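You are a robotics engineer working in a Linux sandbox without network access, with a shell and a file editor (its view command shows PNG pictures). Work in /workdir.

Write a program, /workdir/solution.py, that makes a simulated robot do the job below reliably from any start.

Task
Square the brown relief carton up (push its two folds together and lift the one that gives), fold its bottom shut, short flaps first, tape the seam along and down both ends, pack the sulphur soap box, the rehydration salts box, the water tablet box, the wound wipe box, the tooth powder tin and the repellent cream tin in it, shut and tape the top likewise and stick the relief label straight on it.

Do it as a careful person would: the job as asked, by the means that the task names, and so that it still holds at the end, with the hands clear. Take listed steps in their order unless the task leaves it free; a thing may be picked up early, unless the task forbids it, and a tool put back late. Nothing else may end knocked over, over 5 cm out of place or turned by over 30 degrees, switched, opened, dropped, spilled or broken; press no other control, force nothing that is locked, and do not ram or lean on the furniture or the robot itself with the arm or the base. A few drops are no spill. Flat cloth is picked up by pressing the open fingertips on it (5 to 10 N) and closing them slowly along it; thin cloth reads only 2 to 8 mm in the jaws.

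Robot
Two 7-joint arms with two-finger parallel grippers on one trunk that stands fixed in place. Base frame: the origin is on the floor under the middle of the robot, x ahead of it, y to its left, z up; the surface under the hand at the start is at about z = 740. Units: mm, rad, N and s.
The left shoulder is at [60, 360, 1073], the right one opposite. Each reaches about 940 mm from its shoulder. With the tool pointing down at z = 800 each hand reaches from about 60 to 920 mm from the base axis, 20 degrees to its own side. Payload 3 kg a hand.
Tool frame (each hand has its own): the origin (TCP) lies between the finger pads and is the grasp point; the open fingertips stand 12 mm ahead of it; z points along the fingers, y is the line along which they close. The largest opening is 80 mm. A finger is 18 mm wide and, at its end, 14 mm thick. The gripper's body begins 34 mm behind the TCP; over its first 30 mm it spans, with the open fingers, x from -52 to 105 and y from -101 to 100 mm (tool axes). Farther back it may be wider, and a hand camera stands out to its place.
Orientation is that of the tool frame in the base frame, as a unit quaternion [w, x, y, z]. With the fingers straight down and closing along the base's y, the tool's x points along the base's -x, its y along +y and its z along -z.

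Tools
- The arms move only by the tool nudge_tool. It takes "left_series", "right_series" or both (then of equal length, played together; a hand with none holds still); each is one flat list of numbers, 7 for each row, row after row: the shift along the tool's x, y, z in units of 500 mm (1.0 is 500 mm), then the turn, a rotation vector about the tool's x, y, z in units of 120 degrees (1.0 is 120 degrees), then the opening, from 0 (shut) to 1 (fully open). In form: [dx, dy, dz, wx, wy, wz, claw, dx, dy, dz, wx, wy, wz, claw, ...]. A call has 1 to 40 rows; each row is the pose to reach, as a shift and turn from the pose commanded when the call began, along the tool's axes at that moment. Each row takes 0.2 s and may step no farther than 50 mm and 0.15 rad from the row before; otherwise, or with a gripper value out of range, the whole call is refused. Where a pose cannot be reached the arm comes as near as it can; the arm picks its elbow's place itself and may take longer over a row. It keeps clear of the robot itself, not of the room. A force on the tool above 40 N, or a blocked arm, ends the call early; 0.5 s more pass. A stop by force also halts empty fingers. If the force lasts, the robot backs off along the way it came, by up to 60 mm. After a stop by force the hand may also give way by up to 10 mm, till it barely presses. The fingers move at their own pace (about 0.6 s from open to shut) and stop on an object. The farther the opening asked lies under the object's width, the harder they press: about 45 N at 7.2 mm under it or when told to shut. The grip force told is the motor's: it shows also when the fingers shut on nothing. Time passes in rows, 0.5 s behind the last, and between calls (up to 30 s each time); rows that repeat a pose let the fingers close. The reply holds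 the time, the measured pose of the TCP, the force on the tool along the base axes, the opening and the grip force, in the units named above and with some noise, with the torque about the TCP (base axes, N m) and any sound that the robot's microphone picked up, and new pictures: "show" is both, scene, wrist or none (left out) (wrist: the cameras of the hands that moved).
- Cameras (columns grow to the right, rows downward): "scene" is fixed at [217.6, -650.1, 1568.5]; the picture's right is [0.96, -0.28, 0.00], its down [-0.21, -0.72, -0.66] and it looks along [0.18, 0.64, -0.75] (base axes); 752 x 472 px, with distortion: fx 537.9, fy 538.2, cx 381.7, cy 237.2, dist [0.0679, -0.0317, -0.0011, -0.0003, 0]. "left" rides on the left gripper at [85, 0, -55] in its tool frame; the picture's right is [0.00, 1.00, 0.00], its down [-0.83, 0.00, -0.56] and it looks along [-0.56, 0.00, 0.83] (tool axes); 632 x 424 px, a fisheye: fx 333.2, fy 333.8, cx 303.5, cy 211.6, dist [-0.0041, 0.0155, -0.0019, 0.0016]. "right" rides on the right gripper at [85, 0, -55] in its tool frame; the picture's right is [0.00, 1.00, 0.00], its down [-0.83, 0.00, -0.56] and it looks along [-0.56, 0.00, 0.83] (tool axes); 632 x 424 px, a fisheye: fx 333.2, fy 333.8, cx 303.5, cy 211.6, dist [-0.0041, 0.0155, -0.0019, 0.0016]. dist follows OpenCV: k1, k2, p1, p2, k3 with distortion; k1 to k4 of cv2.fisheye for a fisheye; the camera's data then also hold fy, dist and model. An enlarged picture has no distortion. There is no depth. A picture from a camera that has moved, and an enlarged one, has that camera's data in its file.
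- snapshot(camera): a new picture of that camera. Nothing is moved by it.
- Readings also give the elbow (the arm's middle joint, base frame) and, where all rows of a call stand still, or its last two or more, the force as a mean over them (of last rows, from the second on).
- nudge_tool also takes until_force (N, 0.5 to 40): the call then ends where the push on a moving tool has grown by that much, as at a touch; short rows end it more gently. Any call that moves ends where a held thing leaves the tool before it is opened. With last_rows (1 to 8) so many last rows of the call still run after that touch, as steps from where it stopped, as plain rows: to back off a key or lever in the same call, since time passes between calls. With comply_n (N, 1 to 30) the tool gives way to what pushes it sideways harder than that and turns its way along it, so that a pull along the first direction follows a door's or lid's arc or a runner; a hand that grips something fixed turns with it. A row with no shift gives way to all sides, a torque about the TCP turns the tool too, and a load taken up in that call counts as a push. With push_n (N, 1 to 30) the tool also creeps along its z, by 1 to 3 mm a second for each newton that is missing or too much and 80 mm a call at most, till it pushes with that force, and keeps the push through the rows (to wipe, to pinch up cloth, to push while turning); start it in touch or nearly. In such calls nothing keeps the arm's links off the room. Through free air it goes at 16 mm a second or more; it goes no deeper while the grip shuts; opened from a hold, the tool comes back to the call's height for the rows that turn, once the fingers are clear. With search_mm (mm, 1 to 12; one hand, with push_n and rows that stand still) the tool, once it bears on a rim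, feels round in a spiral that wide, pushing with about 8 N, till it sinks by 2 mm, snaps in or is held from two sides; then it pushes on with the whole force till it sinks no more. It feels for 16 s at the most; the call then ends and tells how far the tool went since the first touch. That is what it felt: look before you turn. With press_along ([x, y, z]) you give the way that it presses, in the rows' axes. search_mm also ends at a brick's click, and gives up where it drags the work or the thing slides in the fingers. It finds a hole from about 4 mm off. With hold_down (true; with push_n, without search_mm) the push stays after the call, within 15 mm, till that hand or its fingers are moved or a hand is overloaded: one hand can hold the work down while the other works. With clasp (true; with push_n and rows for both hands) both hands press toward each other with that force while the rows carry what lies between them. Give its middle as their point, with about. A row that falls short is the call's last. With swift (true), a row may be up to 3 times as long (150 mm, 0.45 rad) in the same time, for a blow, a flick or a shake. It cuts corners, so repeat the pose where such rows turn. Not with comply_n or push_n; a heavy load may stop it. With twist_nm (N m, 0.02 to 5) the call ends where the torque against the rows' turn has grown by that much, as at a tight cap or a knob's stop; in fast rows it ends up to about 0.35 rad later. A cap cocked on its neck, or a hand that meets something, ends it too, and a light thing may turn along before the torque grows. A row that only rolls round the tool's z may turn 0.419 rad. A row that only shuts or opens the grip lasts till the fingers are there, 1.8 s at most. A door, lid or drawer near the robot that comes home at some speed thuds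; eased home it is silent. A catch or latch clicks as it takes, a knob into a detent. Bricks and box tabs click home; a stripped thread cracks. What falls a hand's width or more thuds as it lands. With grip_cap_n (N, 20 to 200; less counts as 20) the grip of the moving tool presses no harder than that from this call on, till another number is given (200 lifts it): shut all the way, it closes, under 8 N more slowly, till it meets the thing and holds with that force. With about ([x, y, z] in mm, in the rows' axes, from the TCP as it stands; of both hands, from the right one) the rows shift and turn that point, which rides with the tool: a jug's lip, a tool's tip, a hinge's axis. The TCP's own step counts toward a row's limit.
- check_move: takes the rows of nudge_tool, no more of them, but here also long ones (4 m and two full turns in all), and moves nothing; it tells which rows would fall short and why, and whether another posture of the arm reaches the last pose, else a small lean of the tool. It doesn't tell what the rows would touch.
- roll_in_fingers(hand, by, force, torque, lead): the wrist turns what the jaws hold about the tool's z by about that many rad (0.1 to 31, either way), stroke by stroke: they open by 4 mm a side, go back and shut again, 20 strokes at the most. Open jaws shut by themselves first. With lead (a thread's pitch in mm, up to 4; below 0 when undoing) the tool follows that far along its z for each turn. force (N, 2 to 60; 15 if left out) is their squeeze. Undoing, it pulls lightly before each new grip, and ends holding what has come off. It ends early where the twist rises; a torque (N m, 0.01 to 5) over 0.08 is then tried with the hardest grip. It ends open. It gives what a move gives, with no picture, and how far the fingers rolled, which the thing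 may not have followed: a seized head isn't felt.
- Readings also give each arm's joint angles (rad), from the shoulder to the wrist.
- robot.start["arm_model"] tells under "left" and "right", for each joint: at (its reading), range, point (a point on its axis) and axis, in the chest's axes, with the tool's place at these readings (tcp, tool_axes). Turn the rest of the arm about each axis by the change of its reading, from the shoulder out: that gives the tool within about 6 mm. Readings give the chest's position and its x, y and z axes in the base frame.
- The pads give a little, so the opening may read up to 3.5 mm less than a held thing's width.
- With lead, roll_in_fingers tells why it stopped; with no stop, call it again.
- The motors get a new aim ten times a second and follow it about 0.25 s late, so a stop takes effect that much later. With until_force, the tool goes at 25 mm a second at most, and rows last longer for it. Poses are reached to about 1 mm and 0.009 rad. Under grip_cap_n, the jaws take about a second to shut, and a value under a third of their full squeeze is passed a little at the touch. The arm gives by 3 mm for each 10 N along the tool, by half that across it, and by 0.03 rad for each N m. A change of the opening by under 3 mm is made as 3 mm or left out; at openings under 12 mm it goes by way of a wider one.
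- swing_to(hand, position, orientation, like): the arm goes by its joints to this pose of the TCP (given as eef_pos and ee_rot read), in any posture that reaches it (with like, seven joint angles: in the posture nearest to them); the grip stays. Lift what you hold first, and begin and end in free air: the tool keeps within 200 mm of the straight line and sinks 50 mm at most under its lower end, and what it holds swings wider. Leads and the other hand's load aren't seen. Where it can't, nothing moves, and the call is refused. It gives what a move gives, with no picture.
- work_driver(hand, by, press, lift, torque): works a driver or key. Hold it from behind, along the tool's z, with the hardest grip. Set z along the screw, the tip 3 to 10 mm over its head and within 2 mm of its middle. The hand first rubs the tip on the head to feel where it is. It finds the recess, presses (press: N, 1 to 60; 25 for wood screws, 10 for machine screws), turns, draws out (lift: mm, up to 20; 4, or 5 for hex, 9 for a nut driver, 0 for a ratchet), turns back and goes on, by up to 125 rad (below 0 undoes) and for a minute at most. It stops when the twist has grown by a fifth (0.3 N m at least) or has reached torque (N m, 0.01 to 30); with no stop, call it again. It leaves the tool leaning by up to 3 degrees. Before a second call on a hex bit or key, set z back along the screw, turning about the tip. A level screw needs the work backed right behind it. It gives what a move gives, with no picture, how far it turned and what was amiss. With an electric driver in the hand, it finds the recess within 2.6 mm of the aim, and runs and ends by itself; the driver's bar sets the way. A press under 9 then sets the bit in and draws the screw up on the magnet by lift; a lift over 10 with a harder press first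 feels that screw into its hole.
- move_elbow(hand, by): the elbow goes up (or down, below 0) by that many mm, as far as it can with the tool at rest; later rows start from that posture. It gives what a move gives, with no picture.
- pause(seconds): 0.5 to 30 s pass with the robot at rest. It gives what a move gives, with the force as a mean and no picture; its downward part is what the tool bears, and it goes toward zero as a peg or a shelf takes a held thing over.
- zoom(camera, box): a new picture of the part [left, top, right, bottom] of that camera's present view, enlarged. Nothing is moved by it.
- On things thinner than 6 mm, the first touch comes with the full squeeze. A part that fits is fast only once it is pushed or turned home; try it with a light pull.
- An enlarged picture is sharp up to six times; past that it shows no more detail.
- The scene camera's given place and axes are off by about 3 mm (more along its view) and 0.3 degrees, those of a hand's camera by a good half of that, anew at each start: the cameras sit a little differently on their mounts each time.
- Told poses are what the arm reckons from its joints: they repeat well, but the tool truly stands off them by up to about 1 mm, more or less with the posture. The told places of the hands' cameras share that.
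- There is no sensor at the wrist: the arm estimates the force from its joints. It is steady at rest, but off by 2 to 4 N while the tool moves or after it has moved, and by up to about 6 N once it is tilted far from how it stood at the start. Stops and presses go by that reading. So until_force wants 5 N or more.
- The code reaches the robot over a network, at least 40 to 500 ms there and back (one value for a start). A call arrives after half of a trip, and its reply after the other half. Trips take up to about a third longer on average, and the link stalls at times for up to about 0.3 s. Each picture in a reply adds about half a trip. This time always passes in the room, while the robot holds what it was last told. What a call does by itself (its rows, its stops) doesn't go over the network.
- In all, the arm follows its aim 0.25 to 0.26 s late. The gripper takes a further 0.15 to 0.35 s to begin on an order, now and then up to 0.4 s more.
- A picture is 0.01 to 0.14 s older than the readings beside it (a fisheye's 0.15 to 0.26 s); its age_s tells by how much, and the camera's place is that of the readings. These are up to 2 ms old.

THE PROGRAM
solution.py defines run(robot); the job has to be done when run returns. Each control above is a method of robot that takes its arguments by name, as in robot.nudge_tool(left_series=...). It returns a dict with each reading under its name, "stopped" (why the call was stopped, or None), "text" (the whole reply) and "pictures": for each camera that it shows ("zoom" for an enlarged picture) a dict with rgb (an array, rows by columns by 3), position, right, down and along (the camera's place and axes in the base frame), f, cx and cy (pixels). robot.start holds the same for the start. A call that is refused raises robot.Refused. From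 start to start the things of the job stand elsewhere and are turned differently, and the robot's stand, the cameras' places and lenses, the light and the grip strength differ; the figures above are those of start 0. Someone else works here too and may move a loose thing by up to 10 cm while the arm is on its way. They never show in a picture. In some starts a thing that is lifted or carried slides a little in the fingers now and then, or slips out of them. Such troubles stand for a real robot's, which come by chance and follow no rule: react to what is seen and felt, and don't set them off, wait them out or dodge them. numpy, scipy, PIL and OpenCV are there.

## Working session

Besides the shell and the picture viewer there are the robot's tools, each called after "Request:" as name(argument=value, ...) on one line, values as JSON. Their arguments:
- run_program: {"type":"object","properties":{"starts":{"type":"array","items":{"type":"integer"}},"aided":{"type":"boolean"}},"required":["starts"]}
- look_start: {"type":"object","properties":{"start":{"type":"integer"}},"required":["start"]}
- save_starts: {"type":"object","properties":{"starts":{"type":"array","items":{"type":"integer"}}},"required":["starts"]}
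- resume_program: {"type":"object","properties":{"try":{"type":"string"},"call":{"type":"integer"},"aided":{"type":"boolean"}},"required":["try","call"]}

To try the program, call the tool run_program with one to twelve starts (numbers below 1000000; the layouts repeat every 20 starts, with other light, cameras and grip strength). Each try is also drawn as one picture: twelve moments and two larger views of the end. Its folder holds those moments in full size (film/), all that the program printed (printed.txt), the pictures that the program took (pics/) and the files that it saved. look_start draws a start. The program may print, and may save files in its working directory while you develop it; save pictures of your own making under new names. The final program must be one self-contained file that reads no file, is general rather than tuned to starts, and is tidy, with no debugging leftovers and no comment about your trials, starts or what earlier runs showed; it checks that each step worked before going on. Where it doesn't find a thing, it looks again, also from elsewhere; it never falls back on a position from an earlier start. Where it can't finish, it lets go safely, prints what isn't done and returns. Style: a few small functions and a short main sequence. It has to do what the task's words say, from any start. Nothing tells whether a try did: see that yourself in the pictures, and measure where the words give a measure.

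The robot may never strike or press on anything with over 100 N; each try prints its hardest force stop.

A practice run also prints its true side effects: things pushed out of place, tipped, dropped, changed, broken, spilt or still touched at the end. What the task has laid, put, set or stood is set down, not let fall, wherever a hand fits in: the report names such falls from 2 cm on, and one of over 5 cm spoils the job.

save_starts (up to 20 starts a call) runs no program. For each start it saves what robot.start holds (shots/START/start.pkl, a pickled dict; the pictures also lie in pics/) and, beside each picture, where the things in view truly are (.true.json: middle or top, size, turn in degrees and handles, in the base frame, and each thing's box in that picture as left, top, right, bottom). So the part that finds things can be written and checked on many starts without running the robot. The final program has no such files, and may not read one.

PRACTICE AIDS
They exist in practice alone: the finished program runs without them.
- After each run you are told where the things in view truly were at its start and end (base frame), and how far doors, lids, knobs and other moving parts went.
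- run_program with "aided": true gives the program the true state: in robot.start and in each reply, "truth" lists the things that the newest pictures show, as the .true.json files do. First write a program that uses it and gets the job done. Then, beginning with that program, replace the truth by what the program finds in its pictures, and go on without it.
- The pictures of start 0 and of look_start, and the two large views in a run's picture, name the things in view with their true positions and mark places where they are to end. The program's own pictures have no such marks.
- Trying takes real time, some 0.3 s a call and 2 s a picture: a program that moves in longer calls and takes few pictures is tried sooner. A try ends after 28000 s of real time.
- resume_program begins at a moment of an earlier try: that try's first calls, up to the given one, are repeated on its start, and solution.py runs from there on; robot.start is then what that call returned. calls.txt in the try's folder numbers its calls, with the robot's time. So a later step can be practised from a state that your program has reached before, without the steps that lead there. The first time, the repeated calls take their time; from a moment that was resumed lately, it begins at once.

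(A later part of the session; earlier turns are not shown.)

```bash
cd /workdir && cat p/d_carton.py && cat p/e_tape.py
```

```text
# ---------------------------------------------------------------- setting the carton up

def drag_flat(arms, bench, to):
    """Slides the flat carton under two fingertips to where both hands have room."""
    for _ in range(4):
        flat = bench.flat = search(arms, "right", bench.flat.moved(0, -95), find_flat)
        if alike(flat, to, 14, 4):
            return flat
        a, b = flat(0, -95, 0), to(0, -95, 0)
        way = [Place(*(a + t * (b - a))[:2], flat.yaw * (1 - t * t)).tips((0, 0, 8), down(0), 80)
               for t in np.linspace(0, 1, 8)]
        arms.go(right=[lifted(way[0], 100), lifted(way[0], 12)])
        arms.press("right", [STILL] * 12, -Z, 8)
        arms.press("right", [lifted(pose, arms.aim["right"][0][2] - pose[0][2]) for pose in way], -Z, 8, step=10)
        bench.flat = to
    raise Trouble("the flat carton would not slide")


def at_folds(flat, left, right, z):
    return {"left": (flat(0, left, z), flat.R @ down(-90), 45), "right": (flat(0, right, z), flat.R @ down(90), 45)}


def lifting(flat, angle):
    """The left hand stops one fold while the right one pushes the other up on its arc."""
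    right = at_folds(flat, 0, -105.5 - 0.38 * angle - 190 * cos(angle), max(16, 7 + 190 * sin(angle)))["right"]
    return dict(at_folds(flat, 119, 0, 14.5), right=right)


def squeezing(flat, angle):
    """Both hands at the folds while the carton stands on the crease between them."""
    rise = np.degrees(np.arctan2(190 * sin(angle), 220 + 190 * cos(angle))) - 11
    lean, y = 0.3 * max(0, angle - 75), -110 - 0.35 * (angle - 30)
    left = vec(0, y + 220 * cos(rise) + 9 * cos(lean), 14 + 220 * sin(rise) - 9 * sin(lean))
    right = vec(0, y - 190 * cos(angle - rise) - 9 * cos(lean / 2), 7 + 190 * sin(angle - rise) - 9 * sin(lean / 2))
    return {"left": (flat(*left), flat.R @ rot(X, -lean) @ down(-90), 45),
            "right": (flat(*right), flat.R @ rot(X, lean / 2) @ down(90), 45)}


def square_up(arms, bench):
    """Pushes the two folds together and on past square, so that the carton stays open."""
    flat = drag_flat(arms, bench, bench.opening)
    arms.both([at_folds(flat, 133, -323, z) for z in (220, 40)])
    arms.both([at_folds(flat, 133, -323, 16)], step=10)
    arms.both([lifting(flat, 2)], step=3)
    arms.both([lifting(flat, angle) for angle in range(4, 31, 2)] + [squeezing(flat, angle) for angle in range(35, 124, 4)])
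    arms.wait(30)
    arms.both([squeezing(flat, angle) for angle in range(118, 85, -4)])
    arms.go(left=arms.shifted("left", vec(0, 60, 60)), right=arms.shifted("right", vec(0, -40, 60)))
    find_tube(arms, bench)


def clasp(box, half, z, roll=0, steep=False):
    """The right fingertips lie flat on one wall and turn it; a left fingertip is its pivot."""
    pitch, side, drop = (35, 25, 5) if steep else (12, 30, 0)
    R = rot(Z, -side) @ rot(X, pitch - 90) @ down(90)
    return {"left": box.tips(vec(0, half, z - drop) - R @ vec(9, -54, 0), R, 80),
            "right": box.tips((0, -half, z), rot(Y, roll) @ rot(X, 90) @ down(-90), 60)}


def tumble(arms, box, to, half, heights, angle):
    """Lifts the carton between both hands and turns its near side up by the angle."""
    above = clasp(box, half + 70, 350, -angle)
    arms.swing("left", above["left"], [.5, .3, .3, 2.2, 2.3, .6, .4])
    arms.swing("right", above["right"], [.5, .4, -.7, 1.9, .9, 2, .4 - np.radians(angle)])
    arms.both([above, clasp(box, half + 30, heights[0], -angle)])
    arms.both([clasp(box, half - 6, heights[0], -angle)], step=5)
    check((arms.force("left") - arms.force("right")) @ box.R[:, 1] > 12, "the carton is not between the hands")
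    low = heights[1] < 120
    arms.both([clasp(b, half - 6, 195, roll) for b, roll in ((box, -angle), (to, -angle * 0.75), (to, -angle / 2), (to, 0))]
              + [clasp(to, half - 6, max(120, heights[1] + 10), 0, steep) for steep in (False, low)], step=15)
    arms.both([clasp(to, half - 6, heights[1] - 2, 0, low)], step=5)
    arms.both([clasp(to, half + 20, heights[1], 0, low)], step=8)
    arms.both([clasp(to, half + 70, 350, 0, low)])
    arms.swing("right", view_pose(to, "right"), [.3, -.5, -.4, 2.2, 0, 1.5, -1.6])
    arms.swing("left", view_pose(to, "left"), [.8, -.5, .1, 2.2, 0, 1.2, 0])


def stand_bottom_up(arms, bench):
    x, y, _ = bench.spot.o
    tumble(arms, bench.tube, Place(x + 39, y, 0), LONG, (135, 141), 90)
    bench.crease = UPTURNED
    find_box(arms, bench, (0, 0, 0, 0), Place(x, y, 90))


def tuck_short_flaps(arms, bench):
    """Folds the bottom's short flaps far in, so that they spring back no more than to level."""
    def pushing(phi, lean, reach=42, out=0):
        poses = {}
        for h, s in HANDS:
            R = rot(X, -s * lean) @ down(0)
            at = vec(24, s * (LONG + 2 + out - reach * sin(phi)), UPTURNED + reach * cos(phi)) - s * 14 * R[:, 1]
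            poses[h] = bench.box.moved(turn=-90).tips(at, R, 0)
        return poses

    way = [pushing(phi, np.interp(phi, (0, 66, 110, 125, 155), (75, 35, 35, 32, 14))) for phi in range(0, 156, 5)]
    arms.both([pushing(0, 40, 150, 60), pushing(0, 75, 42, 40)] + way[::3] + way[-1:])
    arms.wait(30)
    arms.both(way[:11:-3] + [pushing(30, 45, 60), pushing(0, 30, 150, 60)])
    find_box(arms, bench, (0, 90, 0, 90))
    check(min(bench.flaps[1::2]) > 60, "the short flaps did not stay folded")


def steer(arms, bench):
    """Pinches the left flap and slides the upturned carton to where it can be taped."""
    def pinching(t, up, opening):
        place = Place(*(box.o + t * (to.o - box.o))[:2], box.yaw + t * (to.yaw - box.yaw))
        return place(0, WIDE - 1, UPTURNED + 75 + up), place.R @ down(0), opening

    box, to = bench.box, bench.spot
    arms.go(left=arms.shifted("left", vec(0, 100, 0)), right=pinching(0, 110, 60))
    arms.go(right=pinching(0, 0, 60), step=20)
    check(arms.grip("right") > 0.8, "the flap was not between the fingers")
    arms.go(right=[pinching(t, 1, 0) for t in np.linspace(0, 1, 12)])
    arms.open("right", 60)
    arms.go(right=pinching(1, 80, 60))
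    find_box(arms, bench, (0, 90, 0, 90), to)
    check(alike(bench.box, to, 20, 8), "the carton did not follow the hand")


def on_flap(box, side, crease, phi, reach=58, lean=25, out=0, skew=0):
    """The fingertips on the outside of a flap that is folded in by phi; side 0 is the left wall."""
    R = rot(X, -lean)
    at = vec(0, (LONG if side % 180 else WIDE) + out - reach * sin(phi) + 3 * cos(phi),
             crease + reach * cos(phi) + 5 * sin(phi)) + np.clip(90 - phi - lean, -9, 9) * R[:, 1]
    return box.moved(turn=side).tips(at, rot(Y, skew) @ R @ down(-90), 0 if skew else 50)


def on_long_flaps(box, crease, *how):
    return {"left": on_flap(box, 0, crease, *how), "right": on_flap(box, 180, crease, *how)}


def crease_long_flaps(arms, bench):
    """Keeps the long flaps down till their creases have set and lets them go."""
    arms.wait(30)
    arms.both([on_long_flaps(bench.box, bench.crease, *how) for how in ((70,), (45,), (30, 80), (0, 170, 10, 40))])
    find_box(arms, bench, (55, 90, 55, 90))
    check(min(bench.flaps[::2]) > 35, "the long flaps did not stay folded")


def fold_long_flaps(arms, bench):
    arms.both([on_long_flaps(bench.box, UPTURNED, *how) for how in ((0, 170, 10, 40), (0, 62, 25, 30))])
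    arms.both([on_long_flaps(bench.box, UPTURNED, phi) for phi in (*range(0, 91, 10), 93)])
    crease_long_flaps(arms, bench)


def turn_upright(arms, bench):
    tumble(arms, bench.box, bench.box, WIDE, (117, 72), 180)
    bench.crease = RIM
    find_box(arms, bench, (0, 0, 0, 0))


def splay_long_flaps(arms, bench):
    """Bends the top's long flaps out of the hand's way."""
    def splaying(phi, up=0):
        return {h: bench.box.tips((0, s * (85 + 70 * sin(phi)), RIM + 2 + 70 * cos(phi) + up),
                                  rot(X, -s * 8) @ down(-s * 90), 50) for h, s in HANDS}

    arms.both([splaying(-7, 150), splaying(-7, 50)])
    arms.both([splaying(phi) for phi in (-7, *range(0, 101, 10))], step=15)
    arms.wait(25)
    arms.both([splaying(70), splaying(40), splaying(40, 100)])
    find_box(arms, bench, SPLAYED)
    check(max(bench.flaps[::2]) < -45, "the long flaps did not stay open")


def fold_top(arms, bench):
    """Folds the short flaps, and holds them down while the long ones follow."""
    def on_short_flaps(phi, out=0, up=0):
        return {h: lifted(on_flap(box, -s * 90, RIM, phi, 60 - phi / 9, lean, out, -12), up)
                for (h, s), lean in zip(HANDS, (8, 0))}

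    def fold(hand, side):
        outside = on_flap(box, side, RIM, -65, 85, out=20)
        arms.go(**{hand: [lifted(outside, 100), outside] + [
            on_flap(box, side, RIM, phi, np.interp(phi, (-65, 0), (85, 60)), np.interp(phi, (0, 40), (25, 38)))
            for phi in (-65, *range(-60, 20, 10), *range(20, 90, 4))]})

    box = bench.box
    arms.both([on_short_flaps(0, 15, 90), on_short_flaps(0, 15)] + [on_short_flaps(phi) for phi in (*range(0, 91, 10), 96)])
    arms.wait(15)
    arms.both([on_short_flaps(70), on_short_flaps(45), on_short_flaps(45, 20, 70)])
    R = rot(X, 10) @ down(90)
    arms.go(left=box.tips((0, 230, 260), down(-90)))
    arms.go(right=[box.tips((0, -45, 230), R, 80), box.tips((0, -45, 150), R)])
    arms.go(right=box.tips((0, -45, 85), R), step=8)
    arms.press("right", [STILL] * 10, -Z, 10, hold_down=True)
    fold("left", 0)
    arms.press("left", [STILL] * 15, -Z, 15, hold_down=True)
    arms.go(right=[box.tips((0, -55, 130), R), box.tips((0, -70, 220), R)])
    fold("right", 180)
    arms.go(right=on_flap(box, 180, RIM, 92, 60, 38))
    crease_long_flaps(arms, bench)


# ---------------------------------------------------------------- taping

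DF, DN, DC = 48, 46, 40
ROLLER = vec(139, -52, 30)                  # in the gun's frame: nose, roll side, up
GUN_GRIP = vec(-45, -19.5, 30), rot(Y, -18) @ down(0)
SET_DOWN = (28, 0, 0), (72, 3, 42), (54, 20, -92), (50, 3, -40)     # height, pitch and roll, by quarter turns


def gun_grip(gun, up=0, opening=None):
    return gun(*GUN_GRIP[0]) + up * Z, gun.R @ GUN_GRIP[1], opening


def take_gun(arms, bench):
    """Grips the gun by its handle; the place where it first lay is its home."""
    for _ in range(4):
        gun = bench.gun = search(arms, "right", bench.gun, find_gun)
        arms.travel("right", gun_grip(gun, 70, 60))
        seen = find_gun(arms.look("right"), near(gun, 150))
        if not seen or not alike(seen, gun, 9, 4):
            continue
        arms.go(right=gun_grip(gun, 45))
        if not arms.go(right=gun_grip(gun), step=5, until_force=12) and 19 < arms.grip("right") < 27:
            bench.gun_home = bench.gun_home or gun
            return
        arms.open("right", 60)
    raise Trouble("the tape gun could not be picked up")


def handle_grip(gun, fallen):
    """Pose of the hand that has gripped the gun's handle from above as it had fallen."""
    R = rot(X, -90 * round(fallen.roll / 90)) @ rot(Y, np.clip(-fallen.pitch, -20, 20)) @ down(0)
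    return gun(*vec(-108, -27.5, 0) - 3 * R[:, 2]), gun.R @ R, None


def drag_gun(arms, gun, to, blocks):
    """Slides a gun that leaves the hand no room toward a place, with the fingertips on its roll."""
    top = disc(gun, 52, (-25, 28))[:, 2].max() - TABLE
    pose = max((Place(*gun.o[:2], yaw).tips((0, 0, top + 8), down(0), 30) for yaw in range(0, 360, 15)),
               key=lambda pose: ease("right", pose, blocks))
    arms.travel("right", lifted(pose, 30))
    arms.go(right=pose, step=8)
    arms.press("right", [STILL] * 8, -Z, 8)
    arms.press("right", arms.shifted("right", 130 * vec(*unit(to.o[:2] - gun.o[:2]), 0)), -Z, 10, step=8)


def turn_gun(arms, gun, pose, to):
    """Picks the gun up and sets it down leaning, so that it settles a quarter turn nearer to lying flat."""
    arms.travel("right", lifted(pose, 70))
    arms.go(right=pose, step=5, until_force=10)
    if arms.grip("right") > 18:
        quarters = round(gun.roll / 90) % 4
        arms.go(right=arms.shifted("right", 50 * Z), step=10)
        arms.travel("right", handle_grip(Place(*to.o[:2], to.yaw, 140, 0, 90 * quarters), gun))
        pose = handle_grip(Place(*to.o[:2], to.yaw, *SET_DOWN[quarters]), gun)
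        arms.go(right=lifted(pose, 40), step=15)
        arms.go(right=pose, step=3, until_force=7)
    arms.open("right", 60)
    arms.go(right=arms.shifted("right", -60 * arms.aim["right"][1][:, 2]), step=10)


def recover_gun(arms, bench):
    """After a slip, finds the gun and brings it to lie flat where it can be gripped."""
    take_over(arms, "right")
    clear = Place(570, bench.right + 220, -45)
    leaflet = [(Place(bench.back + dx, bench.label.o[1] - 340, 0), (200, 520, h)) for dx, h in ((40, 80), (70, 270))]
    blocks = leaflet + ([(bench.box, (2 * LONG, 2 * WIDE, bench.crease))] if bench.box else [])
    places = [Place(*arms.aim["right"][0][:2], 0), clear, bench.spot]
    for _ in range(12):
        gun = find_fallen(list(survey(arms, "right", places[0])), lambda p: bench.holds(p) & near(places[0], 380)(p))
        if not gun or not near(places[0], 120)(gun.o):
            places = [Place(*gun.o[:2], 0), *places] if gun else places[1:] + places[:1]
            continue
        at, R, _ = pose = handle_grip(gun, gun)
        turn = twist("right", pose)
        pose = at, rot(Z, np.clip(turn, -150, 150) - turn) @ R, 75
        if room(hand_points(pose), blocks) < 5 or not 300 < reach("right", at) < 780:
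            drag_gun(arms, gun, clear, blocks)
        elif gun.R[2, 2] < 0.95 or gun.z > 48 or abs(turn) > 100:
            turn_gun(arms, gun, pose, clear)
            places.insert(0, clear)
        else:
            bench.gun = Place(*gun(-34, -8, 0)[:2], wrap(gun.yaw))
            return
    raise Trouble("the tape gun fell and could not be laid flat again")


def lay_gun(arms, bench, to, height):
    arms.go(right=[gun_grip(to, height), gun_grip(to, 20)], step=30)
    arms.go(right=gun_grip(to, 1), step=5)
    arms.open("right", 60)
    bench.gun = to


def use_gun(arms, bench, to, work=None):
    """Takes the gun up, works with it and lays it down at a place, unless it slips out on the way."""
    take_gun(arms, bench)
    try:
        arms.go(right=gun_grip(bench.gun, 30), step=10)
        if work:
            work()
        lay_gun(arms, bench, to, 120 if work else 30)
    except Slipped:
        arms.open("right", 60)
        recover_gun(arms, bench)
    except Trouble:
        arms.go(left=arms.raised("left", 350), right=arms.shifted("right", 90 * Z), step=15, slack=80)
        arms.go(right=arms.shifted("right", -200 * Y), slack=80)
        lay_gun(arms, bench, to, 200)
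        raise
    arms.go(right=arms.raised("right", 180))


def move_gun(arms, bench, to):
    for _ in range(5):
        bench.gun = search(arms, "right", bench.gun, find_gun)
        if alike(bench.gun, to, 25, 12):
            return
        use_gun(arms, bench, to)
    raise Trouble("the tape gun could not be put in its place")


def roller_at(box, out, x, z, tilt, wind=0, y=0):
    """Hand pose that puts the roller over the seam; the handle leans by tilt toward -x.

    The handle gives in the fingers: the wrist is wound on to press the roller against an end wall,
    and the gun then stands farther out."""
    nose, side = vec(sin(tilt), 0, -cos(tilt)), vec(cos(tilt), 0, sin(tilt))
    R = box.R @ np.column_stack([nose, side, np.cross(nose, side)])
    return box(x, y, z) + R @ (GUN_GRIP[0] - ROLLER - out * X), R @ GUN_GRIP[1] @ rot(Z, wind), None


def hold(arms, box, at, R, opening):
    """The left fingertips come down on the carton's top and stay pressing."""
    arms.go(left=box.tips(at + Z * 5, R, opening), step=15)
    arms.press("left", [STILL] * 8, -Z, 14, hold_down=True)


def flatten(arms, box, top):
    """The right hand pushes both long flaps down; the left one takes over, leaning clear of the tape's way."""
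    R, S = rot(Y, 20) @ down(180), rot(Z, -52) @ rot(Y, -30) @ down(0)
    arms.go(right=[box.tips((80, -60, top + 170), R, 80), box.tips((80, 0, top + 90), R)],
            left=[box.tips((-64, 190, top + 200), S, 70), box.tips((-64, 160, top + 60), S)])
    arms.go(right=box.tips((80, 0, top + 3), R), step=12)
    arms.go(left=[box.tips((-64, 90, top + 30), S), box.tips((-64, 0, top + 25), S)])
    hold(arms, box, vec(-64, 0, top + 2), S, 70)
    arms.go(right=[box.tips((90, 0, top + 50), R), box.tips((90, -120, top + 150), R)])


def stroke(arms, box, top):
    """Rolls the tape up the far end, along the seam and down the near end, and cuts it."""
    def move(*way, step=6):
        arms.go(right=[roller_at(box, out, x, top + z, *rest) for x, z, *rest in way], step=step)

    def roll(*xs):
        arms.press("right", [roller_at(box, out, x, top + 11, 3) for x in xs], -Z, 8, step=8)
        REP(arms,box)
        check(arms.width("right") < arms.held["right"] + 2, "the roller caught on the carton")
        return (arms.aim["right"][0] - roller_at(box, 0, xs[-1], top + 11, 3)[0])[2]

    out, wind = 0, 260 / arms.now["right_grip_force"]
    arms.go(right=arms.raised("right", 260))
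    arms.swing("right", roller_at(box, 0, 20, top + 70, 0, y=-200), [-.8, .7, .6, 1.3, .6, 2.1, 1])
    move((138, 50, 0, 0, -60), (138, 30, 0), (138, -DF, 0), step=30)
    move((126, -DF, 0), *[(126, z, 0, wind) for z in (-DF, -DF, -10, -10)])
    REP(arms,box)
    out = 0.35 * wind
    move((124, -10, 0), (124, 2, 0), (119, 12, 0), (110, 17, 0), (99, 16, 2), (95, 13, 3))
    REP(arms,box)
    out = roll(*[95] * 6, 50)
    arms.go(left=[arms.shifted("left", 30 * Z), arms.shifted("left", box.R @ vec(35, 170, 100))])
    out = roll(-60)
    R = rot(X, -20) @ down(-90)
    arms.go(left=[box.tips((85, 150, top + 70), R, 30), box.tips((80, 30, top + 40), R)])
    hold(arms, box, vec(80, 30, top + 3), R, 30)
    out = roll(-104)
    short('  z',round(out,1),round(wind,1),arms.now["right_grip_force"])
    move(*[(-104, 15, tilt) for tilt in range(2, 63, 5)], step=20)
    move((-113, 15, 62), (-125, 13, 62), (-133, 3, 62), (-133, -11, 62), (-124, -11, 62))
    REP(arms,box)
    move(*[(-124, z, 62, -wind) for z in (-11, -11, -DN, -DN)])
    REP(arms,box)
    for tilt in (58, 52, 47, 43, 40, 37, 34, 31, 27):
        askew = 2.6 * (arms.width("right") - arms.held["right"])
        move(*[(-117, -DC, tilt, -askew)] * 2, step=12)
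        REP(arms,box)
        if arms.heard("snap"):
            break
    move((-145, -40, 42), (-155, 30, 20), step=15)
    arms.go(left=[box.tips((80, 40, top + 50), R), box.tips((60, 200, top + 120), R)])
    move((-150, 30, 10, 0, -190), (-170, 50 - top, 0, 0, -260), step=40)


def tape_seen(pics, box, top):
    """The share of the far end, the seam and the near end on which the tape's redder colour shows."""
    def taped(pic, points):
        hue, saturation, _ = sample(pic, box.points([points + y * Y for y in (-48, -45, -42, -9, -6, -3, 6, 9, 12, 45, 48, 51)]))
        red = (saturation * (1 - wrap(hue) / 60)).reshape(4, 3, -1).mean(1)
        return np.minimum(red[1], red[2]) > (red[0] + red[3]) / 2 + 0.04

    tail = [vec(0, 0, top - z) for z in range(10, 40, 3)]
    seam = np.array([(x, 0, top) for x in range(-100, 101, 5)])
    return (taped(pics[0], tail + LONG * X).mean(), (taped(pics[0], seam) | taped(pics[1], seam)).mean(),
            taped(pics[1], tail - LONG * X).mean())


def tape_shut(arms, bench):
    """Tapes the seam on top and lays the gun down, after the second seam where it lay at first."""
    top, gun_to = bench.crease + 3, bench.park if bench.crease == UPTURNED else bench.gun_home
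    flatten(arms, bench.box, top)
    pics = [arms.look_from(right=pose)[0]
            for pose in (camera_pose(bench.box(0, 0, top), 130, 0, 340), view_pose(bench.box, "right"))]
    find_box(arms, bench, (90, 90, 90, 90), pics=pics)
    box = bench.box
    use_gun(arms, bench, gun_to, lambda: stroke(arms, box.moved(0, 5), top))
    pics = look_round(arms, {h: camera_pose(box(s * 90, 0, top - 33), box.yaw - 50 - s * 88, 42, 400) for h, s in HANDS})
    find_box(arms, bench, (80, 90, 80, 90), pics=pics)
    check(min(tape_seen(pics, bench.box, top)) > 0.8, "the tape does not lie as it should")


def park_gun(arms, bench):
    move_gun(arms, bench, bench.park)


def return_gun(arms, bench):
    move_gun(arms, bench, bench.gun_home)
```

```bash
cd /workdir && cat p/f_pack.py p/g_label.py p/h_main.py
```

```text
# ---------------------------------------------------------------- packing

DEPTH = 14.0                    # how far the fingertips reach down a thing's sides
OPEN_CARTON = (226, 360, 190)   # the room that it takes with its flaps
COLUMN = Place(*SHOULDER["left"], 0), (200, 200, 400)


def rest(arms, hand):
    arms.travel(hand, (vec(450, 540 * SIDE[hand], 1100), down(0), 80))


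def hand_for(place):
    return "left" if reach("left", place.o) > 330 else "right"


def grasps(size, plain):
    """Ways to hold a thing, in its own frame. A plain one is upright, central and across its width."""
    is_round = size[0] == size[1]
    for turn in range(0, 360, 15 if is_round else 180 if plain else 90):
        along, across = size[:2] if turn % 180 == 0 else size[1::-1]
        shifts = (0,) if plain or is_round else (0, -along / 4, along / 4)
        leans = [(0, 0)] if plain else product((0, -25, 25), (0, -14, 14))
        for shift, (pitch, roll) in product(shifts, leans):
            if across < 73:
                yield (vec(shift * cos(turn), shift * sin(turn), size[2] - DEPTH + abs(roll) / 7),
                       rot(Z, turn) @ rot(Y, pitch) @ rot(X, roll) @ down(0), min(80, across + 20))


def ease(hand, pose, blocks):
    """The room round a hand, less a little for a twisted wrist and for leaning."""
    points, turn = hand_points(pose), abs(twist(hand, pose))
    free = min(room(points, blocks), 4 * (points[:, 2].min() - TABLE), 16)
    cramped = turn > 150 or not 325 < reach(hand, pose[0] - 250 * pose[1][:, 2]) < 790
    return free - 99 * cramped - turn / 60 - 8 * abs(pose[1][2, 1]) - abs(pose[1][2, 0])


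def best_grasp(place, size, blocks, plain):
    options = [(ease(hand_for(place), place.tips(*grasp), blocks), grasp) for grasp in grasps(size, plain)]
    return max(options, key=lambda option: option[0])


def choose_grasp(place, size, blocks):
    """A plain grasp where there is room for one, else the roomiest; and whether it is plain."""
    (free, plain), (most, other) = (best_grasp(place, size, blocks, plain) for plain in (True, False))
    return (plain, True) if free > min(4, most - 2) else (other, False)


def take_over(arms, hand):
    """Sends the other hand out of the way."""
    for other, _ in HANDS:
        if other != hand and abs(arms.aim[other][0][1]) < 520:
            rest(arms, other)
    return hand


def relocate(arms, bench, name, *places):
    """Looks all round for one of the goods that is not where it was."""
    for place in (*places, bench.goods[name][0], bench.spot, bench.label.moved(-60, 200)):
        pics = list(survey(arms, take_over(arms, hand_for(place)), place))
        found = find_stray(pics, lambda p: bench.holds(p) & near(place, 330)(p) & (p[..., 1] > bench.spot.o[1] - 230),
                           *GOODS[name])
        if found:
            bench.goods[name] = found
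            return
    raise Trouble(f"the {name} is nowhere to be seen")


def grab(arms, bench, name, obstacles):
    """Looks for one of the goods and grips it; gives the hand, the grasp and whether that is plain."""
    blocks = bench.blocks(name) + obstacles
    for _ in range(6):
        was, size = bench.goods[name]
        hand = take_over(arms, hand_for(was))
        grasp, plain = choose_grasp(was, size, blocks)
        arms.travel(hand, lifted(was.tips(*grasp), 90))
        found = find_good(arms.look(hand), near(was, 60), GOODS[name][0], size, was.z)
        if not found or not near(was, 20)(found[0].o):
            relocate(arms, bench, name)
            continue
        turn = 0 if size[0] == size[1] else wrap(found[0].yaw - was.yaw, 180)
        place = Place(*found[0].o[:2], was.yaw + turn, was.z)
        bench.goods[name], pose = (place, size), place.tips(*grasp)
        if room(hand_points(pose), blocks) < min(3, room(hand_points(was.tips(*grasp)), blocks) - 1):
            continue
        arms.go(**{hand: [lifted(pose, 90), lifted(pose, DEPTH + 12)]})
        if not arms.go(**{hand: pose}, step=5, until_force=10) and arms.grip(hand, 20) > size[1] - 6:
            return hand, grasp, plain
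        arms.open(hand, pose[2])
    raise Trouble(f"the {name} could not be picked up")


def put_down(arms, hand, pose, above):
    """Carries the held thing over a pose, lowers it till it touches and lets go."""
    arms.travel(hand, lifted((*pose[:2], 0), above))
    arms.go(**{hand: lifted((*pose[:2], 0), -4)}, step=3, until_force=6)
    arms.open(hand, pose[2])
    arms.go(**{hand: arms.raised(hand, 240)}, slack=80)


def free_place(bench, name, hand, grasp, blocks):
    """A place nearby where a thing can be set down as it is held and then gripped plainly."""
    def worth(to):
        free = min(ease(hand, to.tips(*grasp), blocks), room(good_shape(size)(to)[0], blocks),
                   best_grasp(to, size, blocks, True)[0])
        return min(free, 12) - np.linalg.norm(to.o - place.o) / 100

    place, size = bench.goods[name]
    spots = [Place(bench.front + dx, y, yaw) for dx in range(55, 380, 30)
             for y in np.arange(bench.left - 55, bench.label.o[1] - 60, -30) for yaw in range(0, 360, 45)]
    return max((to for to in spots if 340 < reach(hand, to.o) < 740 and room(to.o[None], blocks) > 40), key=worth)


def set_aside(arms, bench, name, hand, grasp, obstacles):
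    """Puts the held thing down where the hand has room."""
    to = free_place(bench, name, hand, grasp, bench.blocks(name) + obstacles)
    put_down(arms, hand, to.tips(*grasp), 25)
    bench.goods[name] = to, bench.goods[name][1]


def recover(arms, bench, name, hand):
    """After a slip, finds where the thing has come to rest."""
    below = Place(*arms.aim[hand][0][:2], 0)
    arms.open(hand, 80)
    relocate(arms, bench, name, below)


def in_the_way(bench, name):
    place, size = bench.goods[name]
    return (near(bench.spot, 200)(place.o) or room(place.o[None], bench.taken()) < 0
            or best_grasp(place, size, [(bench.spot, OPEN_CARTON)], True)[0] < 6)


def make_room(arms, bench):
    """Moves the goods that lie too near to where the carton is going to stand."""
    for name in [*GOODS] * 3:
        if in_the_way(bench, name):
            hand, grasp, _ = grab(arms, bench, name, [COLUMN])
            try:
                set_aside(arms, bench, name, hand, grasp, [COLUMN, *bench.taken()])
            except Slipped:
                recover(arms, bench, name, hand)


def rests_on(corner, size, packed):
    """The height above the bench at which a thing and the fingers come to rest in the carton."""
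    points = block(corner, np.linspace(-0.5, 0.5, 5) * size[0], np.linspace(-0.5, 0.5, 5) * (size[1] + 30), (0,))
    return max([FLOOR] + [place.z + h for place, (l, w, h) in packed if room(points, [(place, (l, w, 999))]) < 0])


def stow(arms, bench, name, hand):
    """Sets the held thing down where it will lie lowest, in one of the three corners that the arm has room for."""
    box, size = bench.box, bench.goods[name][1]
    _, width, height = size
    z, row, column = min((rests_on(box.moved(45 * row, 45 * column), size, bench.packed), row, column)
                         for row, column in ((-1, SIDE[hand]), (1, -1), (1, 1)))
    lean = np.interp(z + height, (32, 36, 38, 40, 64), (16, 15, 10, 8, 3))
    at = vec(row * 45, column * (45 - (height - DEPTH) * sin(lean)), FLOOR + height - DEPTH + width / 2 * sin(lean))
    R = rot(X, column * lean) @ down(0 if row > 0 else -180)
    put_down(arms, hand, box.tips(at, R, width + 10), z - FLOOR + 30)
    corner = box.moved(45 * row, 45 * column)
    bench.goods[name] = Place(*corner.o[:2], box.yaw, z), size
    if not find_good(arms.look(hand), near(corner, 50), GOODS[name][0], size, z):
        relocate(arms, bench, name)


def next_good(bench, obstacles):
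    """The boxes come before the tins, and among them the one with the most room."""
    return max([name for name in bench.goods if "box" in name] or bench.goods,
               key=lambda name: best_grasp(*bench.goods[name], bench.blocks(name) + obstacles, True)[0])


def pack(arms, bench):
    for _ in range(24):
        if not bench.goods:
            return find_box(arms, bench, SPLAYED)
        obstacles = [COLUMN, (bench.box, OPEN_CARTON)]
        name = next_good(bench, obstacles)
        hand, grasp, plain = grab(arms, bench, name, obstacles)
        try:
            if plain:
                stow(arms, bench, name, hand)
            else:
                set_aside(arms, bench, name, hand, grasp, obstacles)
        except Slipped:
            recover(arms, bench, name, hand)
            find_box(arms, bench, SPLAYED)
        if room(bench.goods[name][0].o[None], [(bench.box, (2 * LONG, 2 * WIDE, RIM))]) < 0:
            bench.packed.append(bench.goods.pop(name))
    raise Trouble("the goods could not all be packed")
# ---------------------------------------------------------------- labelling

TOP = RIM + 2.5


def pinch(label, x, z, pitch, opening=None):
    """Left hand pose at the label's near end, one finger above it and one below."""
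    return label.tips((x, 0, z), rot(Y, pitch - 90) @ down(-90), opening)


def turn_shut_carton(arms, bench):
    """A fingertip on each long wall turns the carton to the heading at which the left arm can label it."""
    def pushers(turn, gap, z):
        b = box.moved(turn=turn)
        return {h: b.tips((s * 75, s * (WIDE + 9 + gap), z), rot(X, -s * 10) @ down(-s * 90), 0) for h, s in HANDS}

    box = bench.box
    by = SEAM - 55 - box.yaw
    arms.both([pushers(0, 25, 220), pushers(0, 12, 68)])
    arms.both([pushers(turn, 0, 68) for turn in np.linspace(0, by, 15)], step=10)
    arms.both([pushers(by, 12, 68), pushers(by, 25, 220)])
    find_box(arms, bench, (90, 90, 90, 90), box.moved(turn=by))
    check(alike(bench.box, box.moved(turn=by), 50, 12), "the carton did not turn")


def take_label(arms, label):
    label = search(arms, "left", label, find_label)
    arms.swing("left", pinch(label, -90, 220, 40), [.3, .3, .6, 2.4, -2, .8, .8])
    arms.go(left=[pinch(label, -80, 150, 40, 44), pinch(label, -60, 84, 40)])
    arms.go(left=pinch(label, -38, 84, 40), step=8)
    arms.go(left=pinch(label, -38, 90, 40, 20), step=8)
    arms.open("left", 12)
    arms.grip("left")
    arms.go(left=[pinch(label, -35, 105, 40), pinch(label, -25, 135, 40), pinch(label, -25, 190, 40)], step=6)
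    arms.look("left")


def lay_label(arms, label):
    """Lays the label's far end down, holds it there and lets the rest follow."""
    R = rot(Y, 28) @ down(180)
    arms.go(left=pinch(label, -6, TOP + 130, 42), right=label.tips((60, -300, 280), down(180), 50))
    arms.go(left=pinch(label, -6, TOP + 85, 42))
    arms.go(left=[pinch(label, x, TOP + z, 42) for x, z in ((-6, 72), (-20, 52), (-31, 28))], step=4)
    arms.go(right=[label.tips((70, -60, TOP + 130), R), label.tips((40, 0, TOP + 30), R)])
    arms.go(right=label.tips((38, 0, TOP + 8), R), step=8)
    arms.press("right", [STILL] * 8, -Z, 8, hold_down=True)
    arms.open("left", 20)
    arms.go(left=pinch(label, -60, TOP + 42, 42), step=3)
    arms.go(left=[pinch(label, -110, TOP + 110, 42), pinch(label.moved(0, 200), -60, TOP + 200, 42)])
    for x in (40, 15, -15, -42):
        arms.go(right=[arms.shifted("right", 15 * Z), label.tips((x, 0, TOP + 15), down(180), 44),
                       label.tips((x, 0, TOP + 3), down(180))], step=15)
        arms.press("right", [STILL] * 8, -Z, 10)


def stick_label(arms, bench):
    goal = bench.box.moved(0, 46)
    take_label(arms, bench.label)
    lay_label(arms, goal)
    label, _, match, _ = fit(carton_views(arms, bench.box), "white", label_shape(TOP), [(*goal.o[:2], goal.yaw)], (10, 10, 6))
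    check(match > 0.6 and alike(label, goal, 25, 6), "the label is not straight on the carton")


# ---------------------------------------------------------------- the job

STEPS = (("make room for the carton", make_room),
         ("lay the tape gun ready", park_gun),
         ("square the carton up", square_up),
         ("stand it bottom up", stand_bottom_up),
         ("fold the bottom's short flaps", tuck_short_flaps),
         ("turn it for taping", steer),
         ("fold the bottom's long flaps", fold_long_flaps),
         ("tape the bottom", tape_shut),
         ("lay the tape gun aside", park_gun),
         ("turn the carton upright", turn_upright),
         ("open its top", splay_long_flaps),
         ("pack the goods", pack),
         ("fold the top", fold_top),
         ("tape the top", tape_shut),
         ("put the tape gun back", return_gun),
         ("turn the carton for labelling", turn_shut_carton),
         ("stick the label on", stick_label))


def withdraw(arms):
    """Sets down what is still held and takes both hands up."""
    arms.sync()
    for hand in list(arms.held):
        with suppress(Trouble):
            arms.go(**{hand: arms.shifted(hand, Z * (TABLE + TIP - arms.aim[hand][0][2]))}, step=5, until_force=6)
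        arms.open(hand, min(80, arms.width(hand) + 20))
    for hand in SIDE:
        with suppress(Trouble):
            arms.go(**{hand: arms.raised(hand, 350)}, step=20, slack=400)


def attempt(arms, bench, step, tries=4):
    """Does a step; after trouble it withdraws, looks at the carton afresh and tries again."""
    for _ in range(tries - 1):
        try:
            return step(arms, bench)
        except Trouble as trouble:
            print("Trying again:", trouble)
            RETRY(trouble)
            withdraw(arms)
            if bench.box:
                find_box(arms, bench, bench.flaps)
            elif bench.tube:
                find_tube(arms, bench)
    step(arms, bench)


def run(robot):
    arms, todo = Arms(robot), list(STEPS)
    try:
        bench = Bench(arms)
        while todo:
            attempt(arms, bench, todo[0][1])
            del todo[0]
    except (Trouble, robot.Refused) as trouble:
        withdraw(arms)
        print(f"Stopped: {trouble}. Not done: {', '.join(name for name, _ in todo)}.")
```

```bash
cd /workdir && cat p/z_dev.py src/full.py mk.sh res.sh G.sh ed.py kin.py t_spot.py
```

```text
# ======== dev harness
import json, builtins, pickle
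def log(*a):
    with open('log.txt','a') as f: f.write(' '.join(str(x) for x in a)+'\n')
def short(*a):
    log(*a)
    with open('short.txt','a') as f: f.write(' '.join(str(x) for x in a)+'\n')
SPY=[]; ARMS=[]
class Spy:
    def __init__(s,r): s.r=r; s.start=r.start; s.Refused=r.Refused; s.n=N0; s.truth={}; s.new={}; s.take(r.start); SPY.append(s)
    def take(s,o):
        s.new={t['name']:t for t in o.get('truth',[]) or []}; s.truth.update(s.new)
    def __getattr__(s,k):
        def f(**kw):
            try: o=getattr(s.r,k)(**kw)
            except s.r.Refused as e:
                short('REFUSED',s.n+1,k,kw.get('hand'),str(e)[:200]); raise
            s.n+=1
            if o.get('pictures'): s.take(o)
            hs=[h for h in('left','right') if h+'_series' in kw or kw.get('hand')==h]
            if k in('nudge_tool','swing_to','move_elbow'):
                (short if o['stopped'] and 'as was asked' not in o['stopped'] else log)(f"{s.n}[{o['time']:.0f}]{'S' if k=='swing_to' else ''}"+''.join(f" {h[0]}{np.round(o[h+'_eef_pos']).astype(int).tolist()} F{np.round(o[h+'_force']).astype(int).tolist()}"+(f" w{o[h+'_grip_width']}" if o[h+'_grip_force']>2 else '')+(f" q{np.round(o[h+'_joint angles'],1).tolist()}" if not QUIET else '') for h in hs).replace(', ',','),(o['stopped'] or '')[8:130])
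            ex=[l for l in o['text'].split('\n') if not l.startswith(('left_','right_','time','chest','left joints','right joints','stops so far','stopped in'))]
            if ex and k not in('zoom','snapshot'): short(f'   {s.n} TEXT',str(ex)[:200])
            return o
        return f
def P(p): return f"({p.o[0]:.0f},{p.o[1]:.0f},{p.yaw:.1f})" if p else 'None'
def dump(b):
    short('edges',*np.round([b.front,b.right,b.left,b.back]),'open',P(b.opening),'park',P(b.park),'spot',P(b.spot),'worth %.0f'%b.worth(b.spot))
    json.dump(SPY[0].truth,open('truth.json','w')); pickle.dump(({**ARMS[0].squint,'gain':ARMS[0].gain},{k:(v.o[0],v.o[1],v.yaw) for k,v in vars(b).items() if isinstance(v,Place)},{k:(v.o[0],v.o[1],v.yaw) for k,(v,_) in b.goods.items()},[b.front,b.right,b.left,b.back]),open('bench.pkl','wb'))
def tr(new,*more):
    out=[]
    for n,t in new.items():
        if n=='brown relief carton' and 'carton' in more: out.append(f"C{t['centre']} y{t['yaw']} t{t['tilt']}")
        elif n.endswith('inside') and 'carton' in more: out.append(f"I{t['top']}")
        elif 'now' in t and 'carton' in more:
            if abs(t['now'])>1.5: out.append(f"{''.join(w[0] if w!='back' else 'k' for w in n[20:].split())} {t['now']:.0f}")
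        elif 'now' not in t and 'carton' not in n and any(m in n for m in more): out.append(f"{t.get('centre')} y{t.get('yaw')} t{t.get('tilt')}")
    return ' '.join(sorted(out)).replace('.0','').replace(', ',',')
def T(a,*more):
    a.robot.snapshot(camera='scene'); short('   T',tr(SPY[0].new,*more))
_fit=fit
def fit(pics,colour,shape,guesses,steps,glossy=False):
    r=_fit(pics,colour,shape,guesses,steps,glossy)
    key={'card':'carton','white':'relief label','yellow':'soap','blue':'water','orange':'salts','green':'wipe','purple':'repellent','red':'tooth' if glossy else 'gun'}[colour]
    short(f'  fit@{SPY[0].n}',key,P(r[0]),np.round(r[1]).astype(int).tolist() or '','%.2f'%r[2],*([int(r[3])] if len(steps)==4 and glossy else []),'|',tr(SPY[0].new,key))
    views,scores,solids=DBG.pop(); ims=[]
    for v in views:
        im=np.uint8(np.clip(cv2.cvtColor(cv2.merge([v.hue,v.sat,v.val]),cv2.COLOR_HSV2BGR),0,255))
        cv2.drawContours(im,cv2.findContours(v.cover(solids),cv2.RETR_LIST,cv2.CHAIN_APPROX_NONE)[0],-1,(255,0,255),1); ims.append(im)
    cv2.imwrite(f'fit_{SPY[0].n:03d}_{key.split()[-1]}.jpg',np.hstack(ims))
    return r
_ff=find_fallen
def find_fallen(pics,allowed):
    g=_ff(pics,allowed); views,best,area=DBG.pop()
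    short(f'  fallen@{SPY[0].n}',np.round(best).astype(int).tolist(),int(area),'|',tr(SPY[0].new,'gun')); G=Place(*best); ims=[]
    for v in views:
        im=np.uint8(np.clip(1.3*cv2.cvtColor(cv2.merge([v.hue,v.sat,v.val]),cv2.COLOR_HSV2BGR),0,255))
        for m in gun_parts(G,v): cv2.drawContours(im,cv2.findContours(np.uint8(m),cv2.RETR_LIST,cv2.CHAIN_APPROX_NONE)[0],-1,(255,0,255),1)
        ims.append(im)
    cv2.imwrite(f'fallen_{SPY[0].n:03d}.jpg',np.hstack(ims)); return g
def traced(name):
    f=globals()[name]
    def g(*a,**k):
        short(f'> {name} @{SPY[0].n}',*[x for x in a if isinstance(x,str)]); return f(*a,**k)
    globals()[name]=g
for _n in 'take_gun recover_gun drag_gun turn_gun stroke grab set_aside stow relocate take_label lay_label'.split():
    if _n in globals(): traced(_n)
def INHAND(a,n):
    a.go(show="wrist",right=STILL); p=a.picture("right"); pickle.dump((a.now['pictures']['right'],a.pose('right'),a.squint['right'],a.gain['right'],SPY[0].new.get('red tape gun')),open(f'in_{SPY[0].n:03d}{n}.pkl','wb'))
def REP(a,box): log('     rep',(a.force('right')@box.R).round(1),a.width('right'),a.now['right_grip_force'])
def peek(a,cam,box):
    return a.robot.zoom(camera=cam,box=box)['pictures']['zoom']
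def RETRY(e):
    import traceback; short('RETRY',SPY[0].n,e,[f.name+':%d'%f.lineno for f in traceback.extract_tb(e.__traceback__) if f.name not in('g','run','main','go','both','check','attempt')])
def steps(a,b,first=0,last=99):
    for name,f in STEPS[first:last]:
        short(f'>> {name} @{SPY[0].n}'); attempt(a,b,f)
    log('DONE')
def run(robot):
    a=Arms(Spy(robot)); ARMS.append(a)
    for h,_ in HANDS:
        a.aim[h]=(*a.pose(h),0 if a.now[h+'_grip_force']>5 else min(80,a.width(h)))
    try: main(a)
    except Trouble as e:
        import traceback; short('TROUBLE',SPY[0].n,e,[f.name+':%d'%f.lineno for f in traceback.extract_tb(e.__traceback__) if f.name not in('g','run','main','go','both')]); robot.snapshot(camera='scene')
    except Exception as e:
        import traceback; short(traceback.format_exc()[-500:]); robot.snapshot(camera='scene')

def restore(a,run):
    sq,pl,goods,e=pickle.load(open(run,'rb')) if isinstance(run,str) else pickle.loads(run)
    a.gain=sq.pop('gain',a.gain); a.squint=sq; b=Bench.__new__(Bench)
    for k,v in pl.items(): setattr(b,k,Place(*v))
    b.gun_home=b.gun; b.tube=b.box=b.crease=b.flaps=None; b.packed=[]; b.goods={k:(Place(*v),GOODS[k][1]) for k,v in goods.items()}; b.front,b.right,b.left,b.back=e
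    b.feeder=[(b.label.moved(28), (120, 118, 76)), (b.label, (110, 91, 76))]
    return b
def CK(a,**ways):
    rows=a.rows({h:w if isinstance(w,list) else [w] for h,w in ways.items()},40)[:40]
    o=a.robot.r.check_move(**{h+'_series':a.series(h,rows) for h in ways})
    return f'{len(rows)} rows: '+' '.join(o['text'].split('\n'))[:170]
def J(a): short('  J',*[np.round(a.now[h+'_joint angles'],2).tolist() for h,_ in HANDS],a.now['left_elbow'],a.now['right_elbow'])
def tails(pics,box,top):
    ims=[]
    for pic,s in zip(pics,(1,-1)):
        pts=box.points(np.array([[(s*LONG,y,top-z) for y in np.arange(-80,80,.5)] for z in np.arange(-10,100,.5)]))
        im=np.uint8(np.clip(1.6*cv2.cvtColor(cv2.merge(sample(pic,pts)),cv2.COLOR_HSV2BGR),0,255))
        for z in (0,50): im[2*z+20,:30]=255
        ims.append(im)
    for pic in pics:
        pts=box.points(np.array([[(x,y,top) for x in np.arange(-120,120,.75)] for y in np.arange(-82.5,82.5,.75)]))
        ims.append(np.uint8(np.clip(1.3*cv2.cvtColor(cv2.merge(sample(pic,pts)),cv2.COLOR_HSV2BGR),0,255)))
    def red(im): h,s,v=cv2.split(cv2.cvtColor(np.float32(im),cv2.COLOR_BGR2HSV)); return s*(1-wrap(h)/60)
    out=[]
    for im in ims[:2]:
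        r=red(im); c=r[:,135:185].mean(1)-r[:,np.r_[60:90,230:260]].mean(1); d=c[60:210]; g=d[:-6]-d[6:]; out.append(round((g.argmax()+63)/2-13))
    for im,sl in ((ims[2],slice(220,290)),(ims[3],slice(30,100))):
        r=red(im)[:,sl].mean(1); k=np.convolve(r,np.ones(64),'same'); out.append(round((k[60:160].argmax().item()+60)*.75-82.5-.4,1))
    short('  tails,centre',out)
    cv2.imwrite(f'tape_{SPY[0].n:03d}.jpg',np.hstack(ims))
_ts=tape_seen
def tape_seen(pics,box,top):
    tails(pics,box,top); r=_ts(pics,box,top); short('  tape',np.round(r,2)); return r
def ZS(a,p,name,half=60):
    pic=a.robot.r.snapshot(camera='scene')['pictures']['scene']
    c=np.array([pic['right'],pic['down'],pic['along']])@(p-pic['position']); u,v=c[:2]/c[2]*pic['f']+[pic['cx'],pic['cy']]
    z=a.robot.r.zoom(camera='scene',box=[int(u-half),int(max(0,v-half*.75)),int(u+half),int(max(0,v-half*.75)+half*1.5)])['pictures']['zoom']; a.robot.n+=2
    cv2.imwrite(f'z_{name}.jpg',z['rgb'][...,::-1])
def LW(a,*tag):
    a.robot.snapshot(camera='scene'); t=SPY[0].new; w=[v['now'] for n,v in t.items() if n.endswith(('left wall','right wall'))]+[180-v['now'] for n,v in t.items() if n.endswith('back wall')]
    c=t.get('brown relief carton',{})
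    short(*tag,'F',a.force('left').round()[1:],a.force('right').round()[1:],'z',round(a.pose('left')[0][2]-740,1),round(a.pose('right')[0][2]-740,1),'wall',w[:1],'tilt',c.get('tilt'),c.get('centre'))
def main(a):
    b=Bench(a); dump(b); steps(a,b)
#!/bin/bash
# mk.sh N0 : dev build
cd /workdir; (cat p/[a-y]_*.py; echo; echo "N0=${1:-0}; QUIET=${2:-0}"; cat p/z_dev.py src/e.py) > solution.py; python3 -m py_compile solution.py
#!/bin/bash
# res.sh RUN N0 [QUIET] : dev build with the bench of RUN; src/e.py uses B(a)
cd /workdir; (cat p/[a-y]_*.py; echo; echo "N0=${2:-0}; QUIET=${3:-0}"; python3 -c "
import glob;print('BENCHPK=',repr(open(glob.glob('/workdir/runs/$1*/bench.pkl')[0],'rb').read()))"; echo "def B(a): return restore(a,BENCHPK)"; cat p/z_dev.py src/e.py) > solution.py; python3 -m py_compile solution.py
#!/bin/bash
# G.sh RUN [pattern] [tail]: key lines of each start
n=${1:-$(ls /workdir/runs | tail -1 | cut -c1-3)}
for d in /workdir/runs/${n}_*; do echo "## $(basename $d) $(grep -c DONE $d/log.txt)"; grep -E "${2:-TROUBLE|RETRY|left the|fallen|tails|  z |crack|thud|stopped|Error|limit|out of reach}" $d/short.txt | tail -n ${3:-14} | cut -c1-230; done
def sub(f,*pairs):
    s=open(f).read()
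    for a,b in zip(pairs[::2],pairs[1::2]):
        assert a in s,(f,a); s=s.replace(a,b)
    open(f,'w').write(s)
import numpy as np, pickle
from scipy.spatial.transform import Rotation as Rot
from devlib import *
S=pickle.load(open('/workdir/shots/3/start.pkl','rb')); M=S['arm_model']; CH=A(S['chest position'])
def rod(a,t):
    K=A([[0,-a[2],a[1]],[a[2],0,-a[0]],[-a[1],a[0],0]]); return np.eye(3)+np.sin(t)*K+(1-np.cos(t))*K@K
def fk(h,q):
    m=M[h]; R=np.eye(3); t=np.zeros(3); P=[];Ax=[]
    for i in range(7):
        a=unit(m['axis'][i]); p=A(m['point'][i]); P.append(R@p+t+CH); Ax.append(R@a)
        Q=rod(a,q[i]-m['at'][i]); t=t+R@(p-Q@p); R=R@Q
    return R@A(m['tcp'])+t+CH,R@A(m['tool_axes']).T,A(P),A(Ax)
def ik(h,q,p,R,q0=None,n=30,k=.1):
    q=A(q,float); lo,hi=A(M[h]['range']).T
    for _ in range(n):
        c,Rc,P,Ax=fk(h,q); e=np.r_[(p-c)/300,Rot.from_matrix(R@Rc.T).as_rotvec()]
        J=np.vstack([np.cross(Ax,c-P).T/300,Ax.T]); Ji=J.T@np.linalg.inv(J@J.T+1e-3*np.eye(6))
        d=Ji@e
        if q0 is not None: d+=(np.eye(7)-np.linalg.pinv(J)@J)@(A(q0)-q)*k
        q=np.clip(q+np.clip(d,-.3,.3),lo,hi)
    c,Rc,P,Ax=fk(h,q)
    return q,np.linalg.norm(p-c),Rot.from_matrix(R@Rc.T).magnitude(),P
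def path(h,q,W,q0=None,show=True):
    p,R=fk(h,q)[:2]; lo,hi=A(M[h]['range']).T
    for p1,R1 in W:
        p1=A(p1,float); rv=Rot.from_matrix(R.T@R1).as_rotvec(); m=int(max(1,np.linalg.norm(p1-p)/40,np.linalg.norm(rv)/.15))
        for j in range(1,m+1): q,e,er,P=ik(h,q,p+(p1-p)*j/m,R@Rot.from_rotvec(rv*j/m).as_matrix(),q0,n=4 if j<m else 12)
        p,R=p1,R1
        if show: print(h[0],p1.round(),'q',q.round(2),'marg',np.minimum(q-lo,hi-q).min().round(2),'err',round(e),round(er,2),'elb',P[3].round(),'wr',P[4].round())
    return q
from off import *
from lay import L
FR={220:(0,1,3,7,8,11,12,17),270:(10,),320:(4,6,9,13,14,15),370:(2,5,16),420:(18,19)}
BK={0:682,1:686,2:798,4:802,5:858,6:798,9:770,10:758,12:718}
for s in range(20):
    b=Bench.__new__(Bench); T=L[s]; b.front=[f for f in FR if s in FR[f]][0]; b.back=BK.get(s,b.front+450)
    t=T['relief label']; b.label=Place(*t['centre'][:2],t['yaw']+90)
    b.feeder=[(b.label.moved(28), (120, 118, 76)), (b.label, (110, 91, 76))]
    b.goods={n:(Place(*T[n]['centre'][:2],T[n]['yaw']),GOODS[n][1]) for n in GOODS if n in T}
    out=f'{s:2d} f{b.front} lab{t["centre"][:2]}'
    for lim in (0,400):
        spots=[Place(b.front + dx, b.label.o[1] - dy, SEAM) for dx in range(110, 290, 10) for dy in range(150, 340, 10)]
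        box=max((p for p in spots if reach('right',p.o)>lim),key=b.worth)
        feeder = np.vstack([block(p, (-l / 2, l / 2), (-w / 2, w / 2), (0,)) for p, (l, w, _) in b.feeder])
        m=(770 - reach("left", box.o), reach("right", box(-355, 0, 0)) - 125, room(feeder, [(box, (250, 390, 99)), (box.moved(190), (140, 110, 99))]), b.back - 195 - box.o[0], box.o[0] - b.front - 120)
        out+=f'  {box.o[:2].astype(int).tolist()} {np.round(m).astype(int).tolist()}'
    print(out)
```

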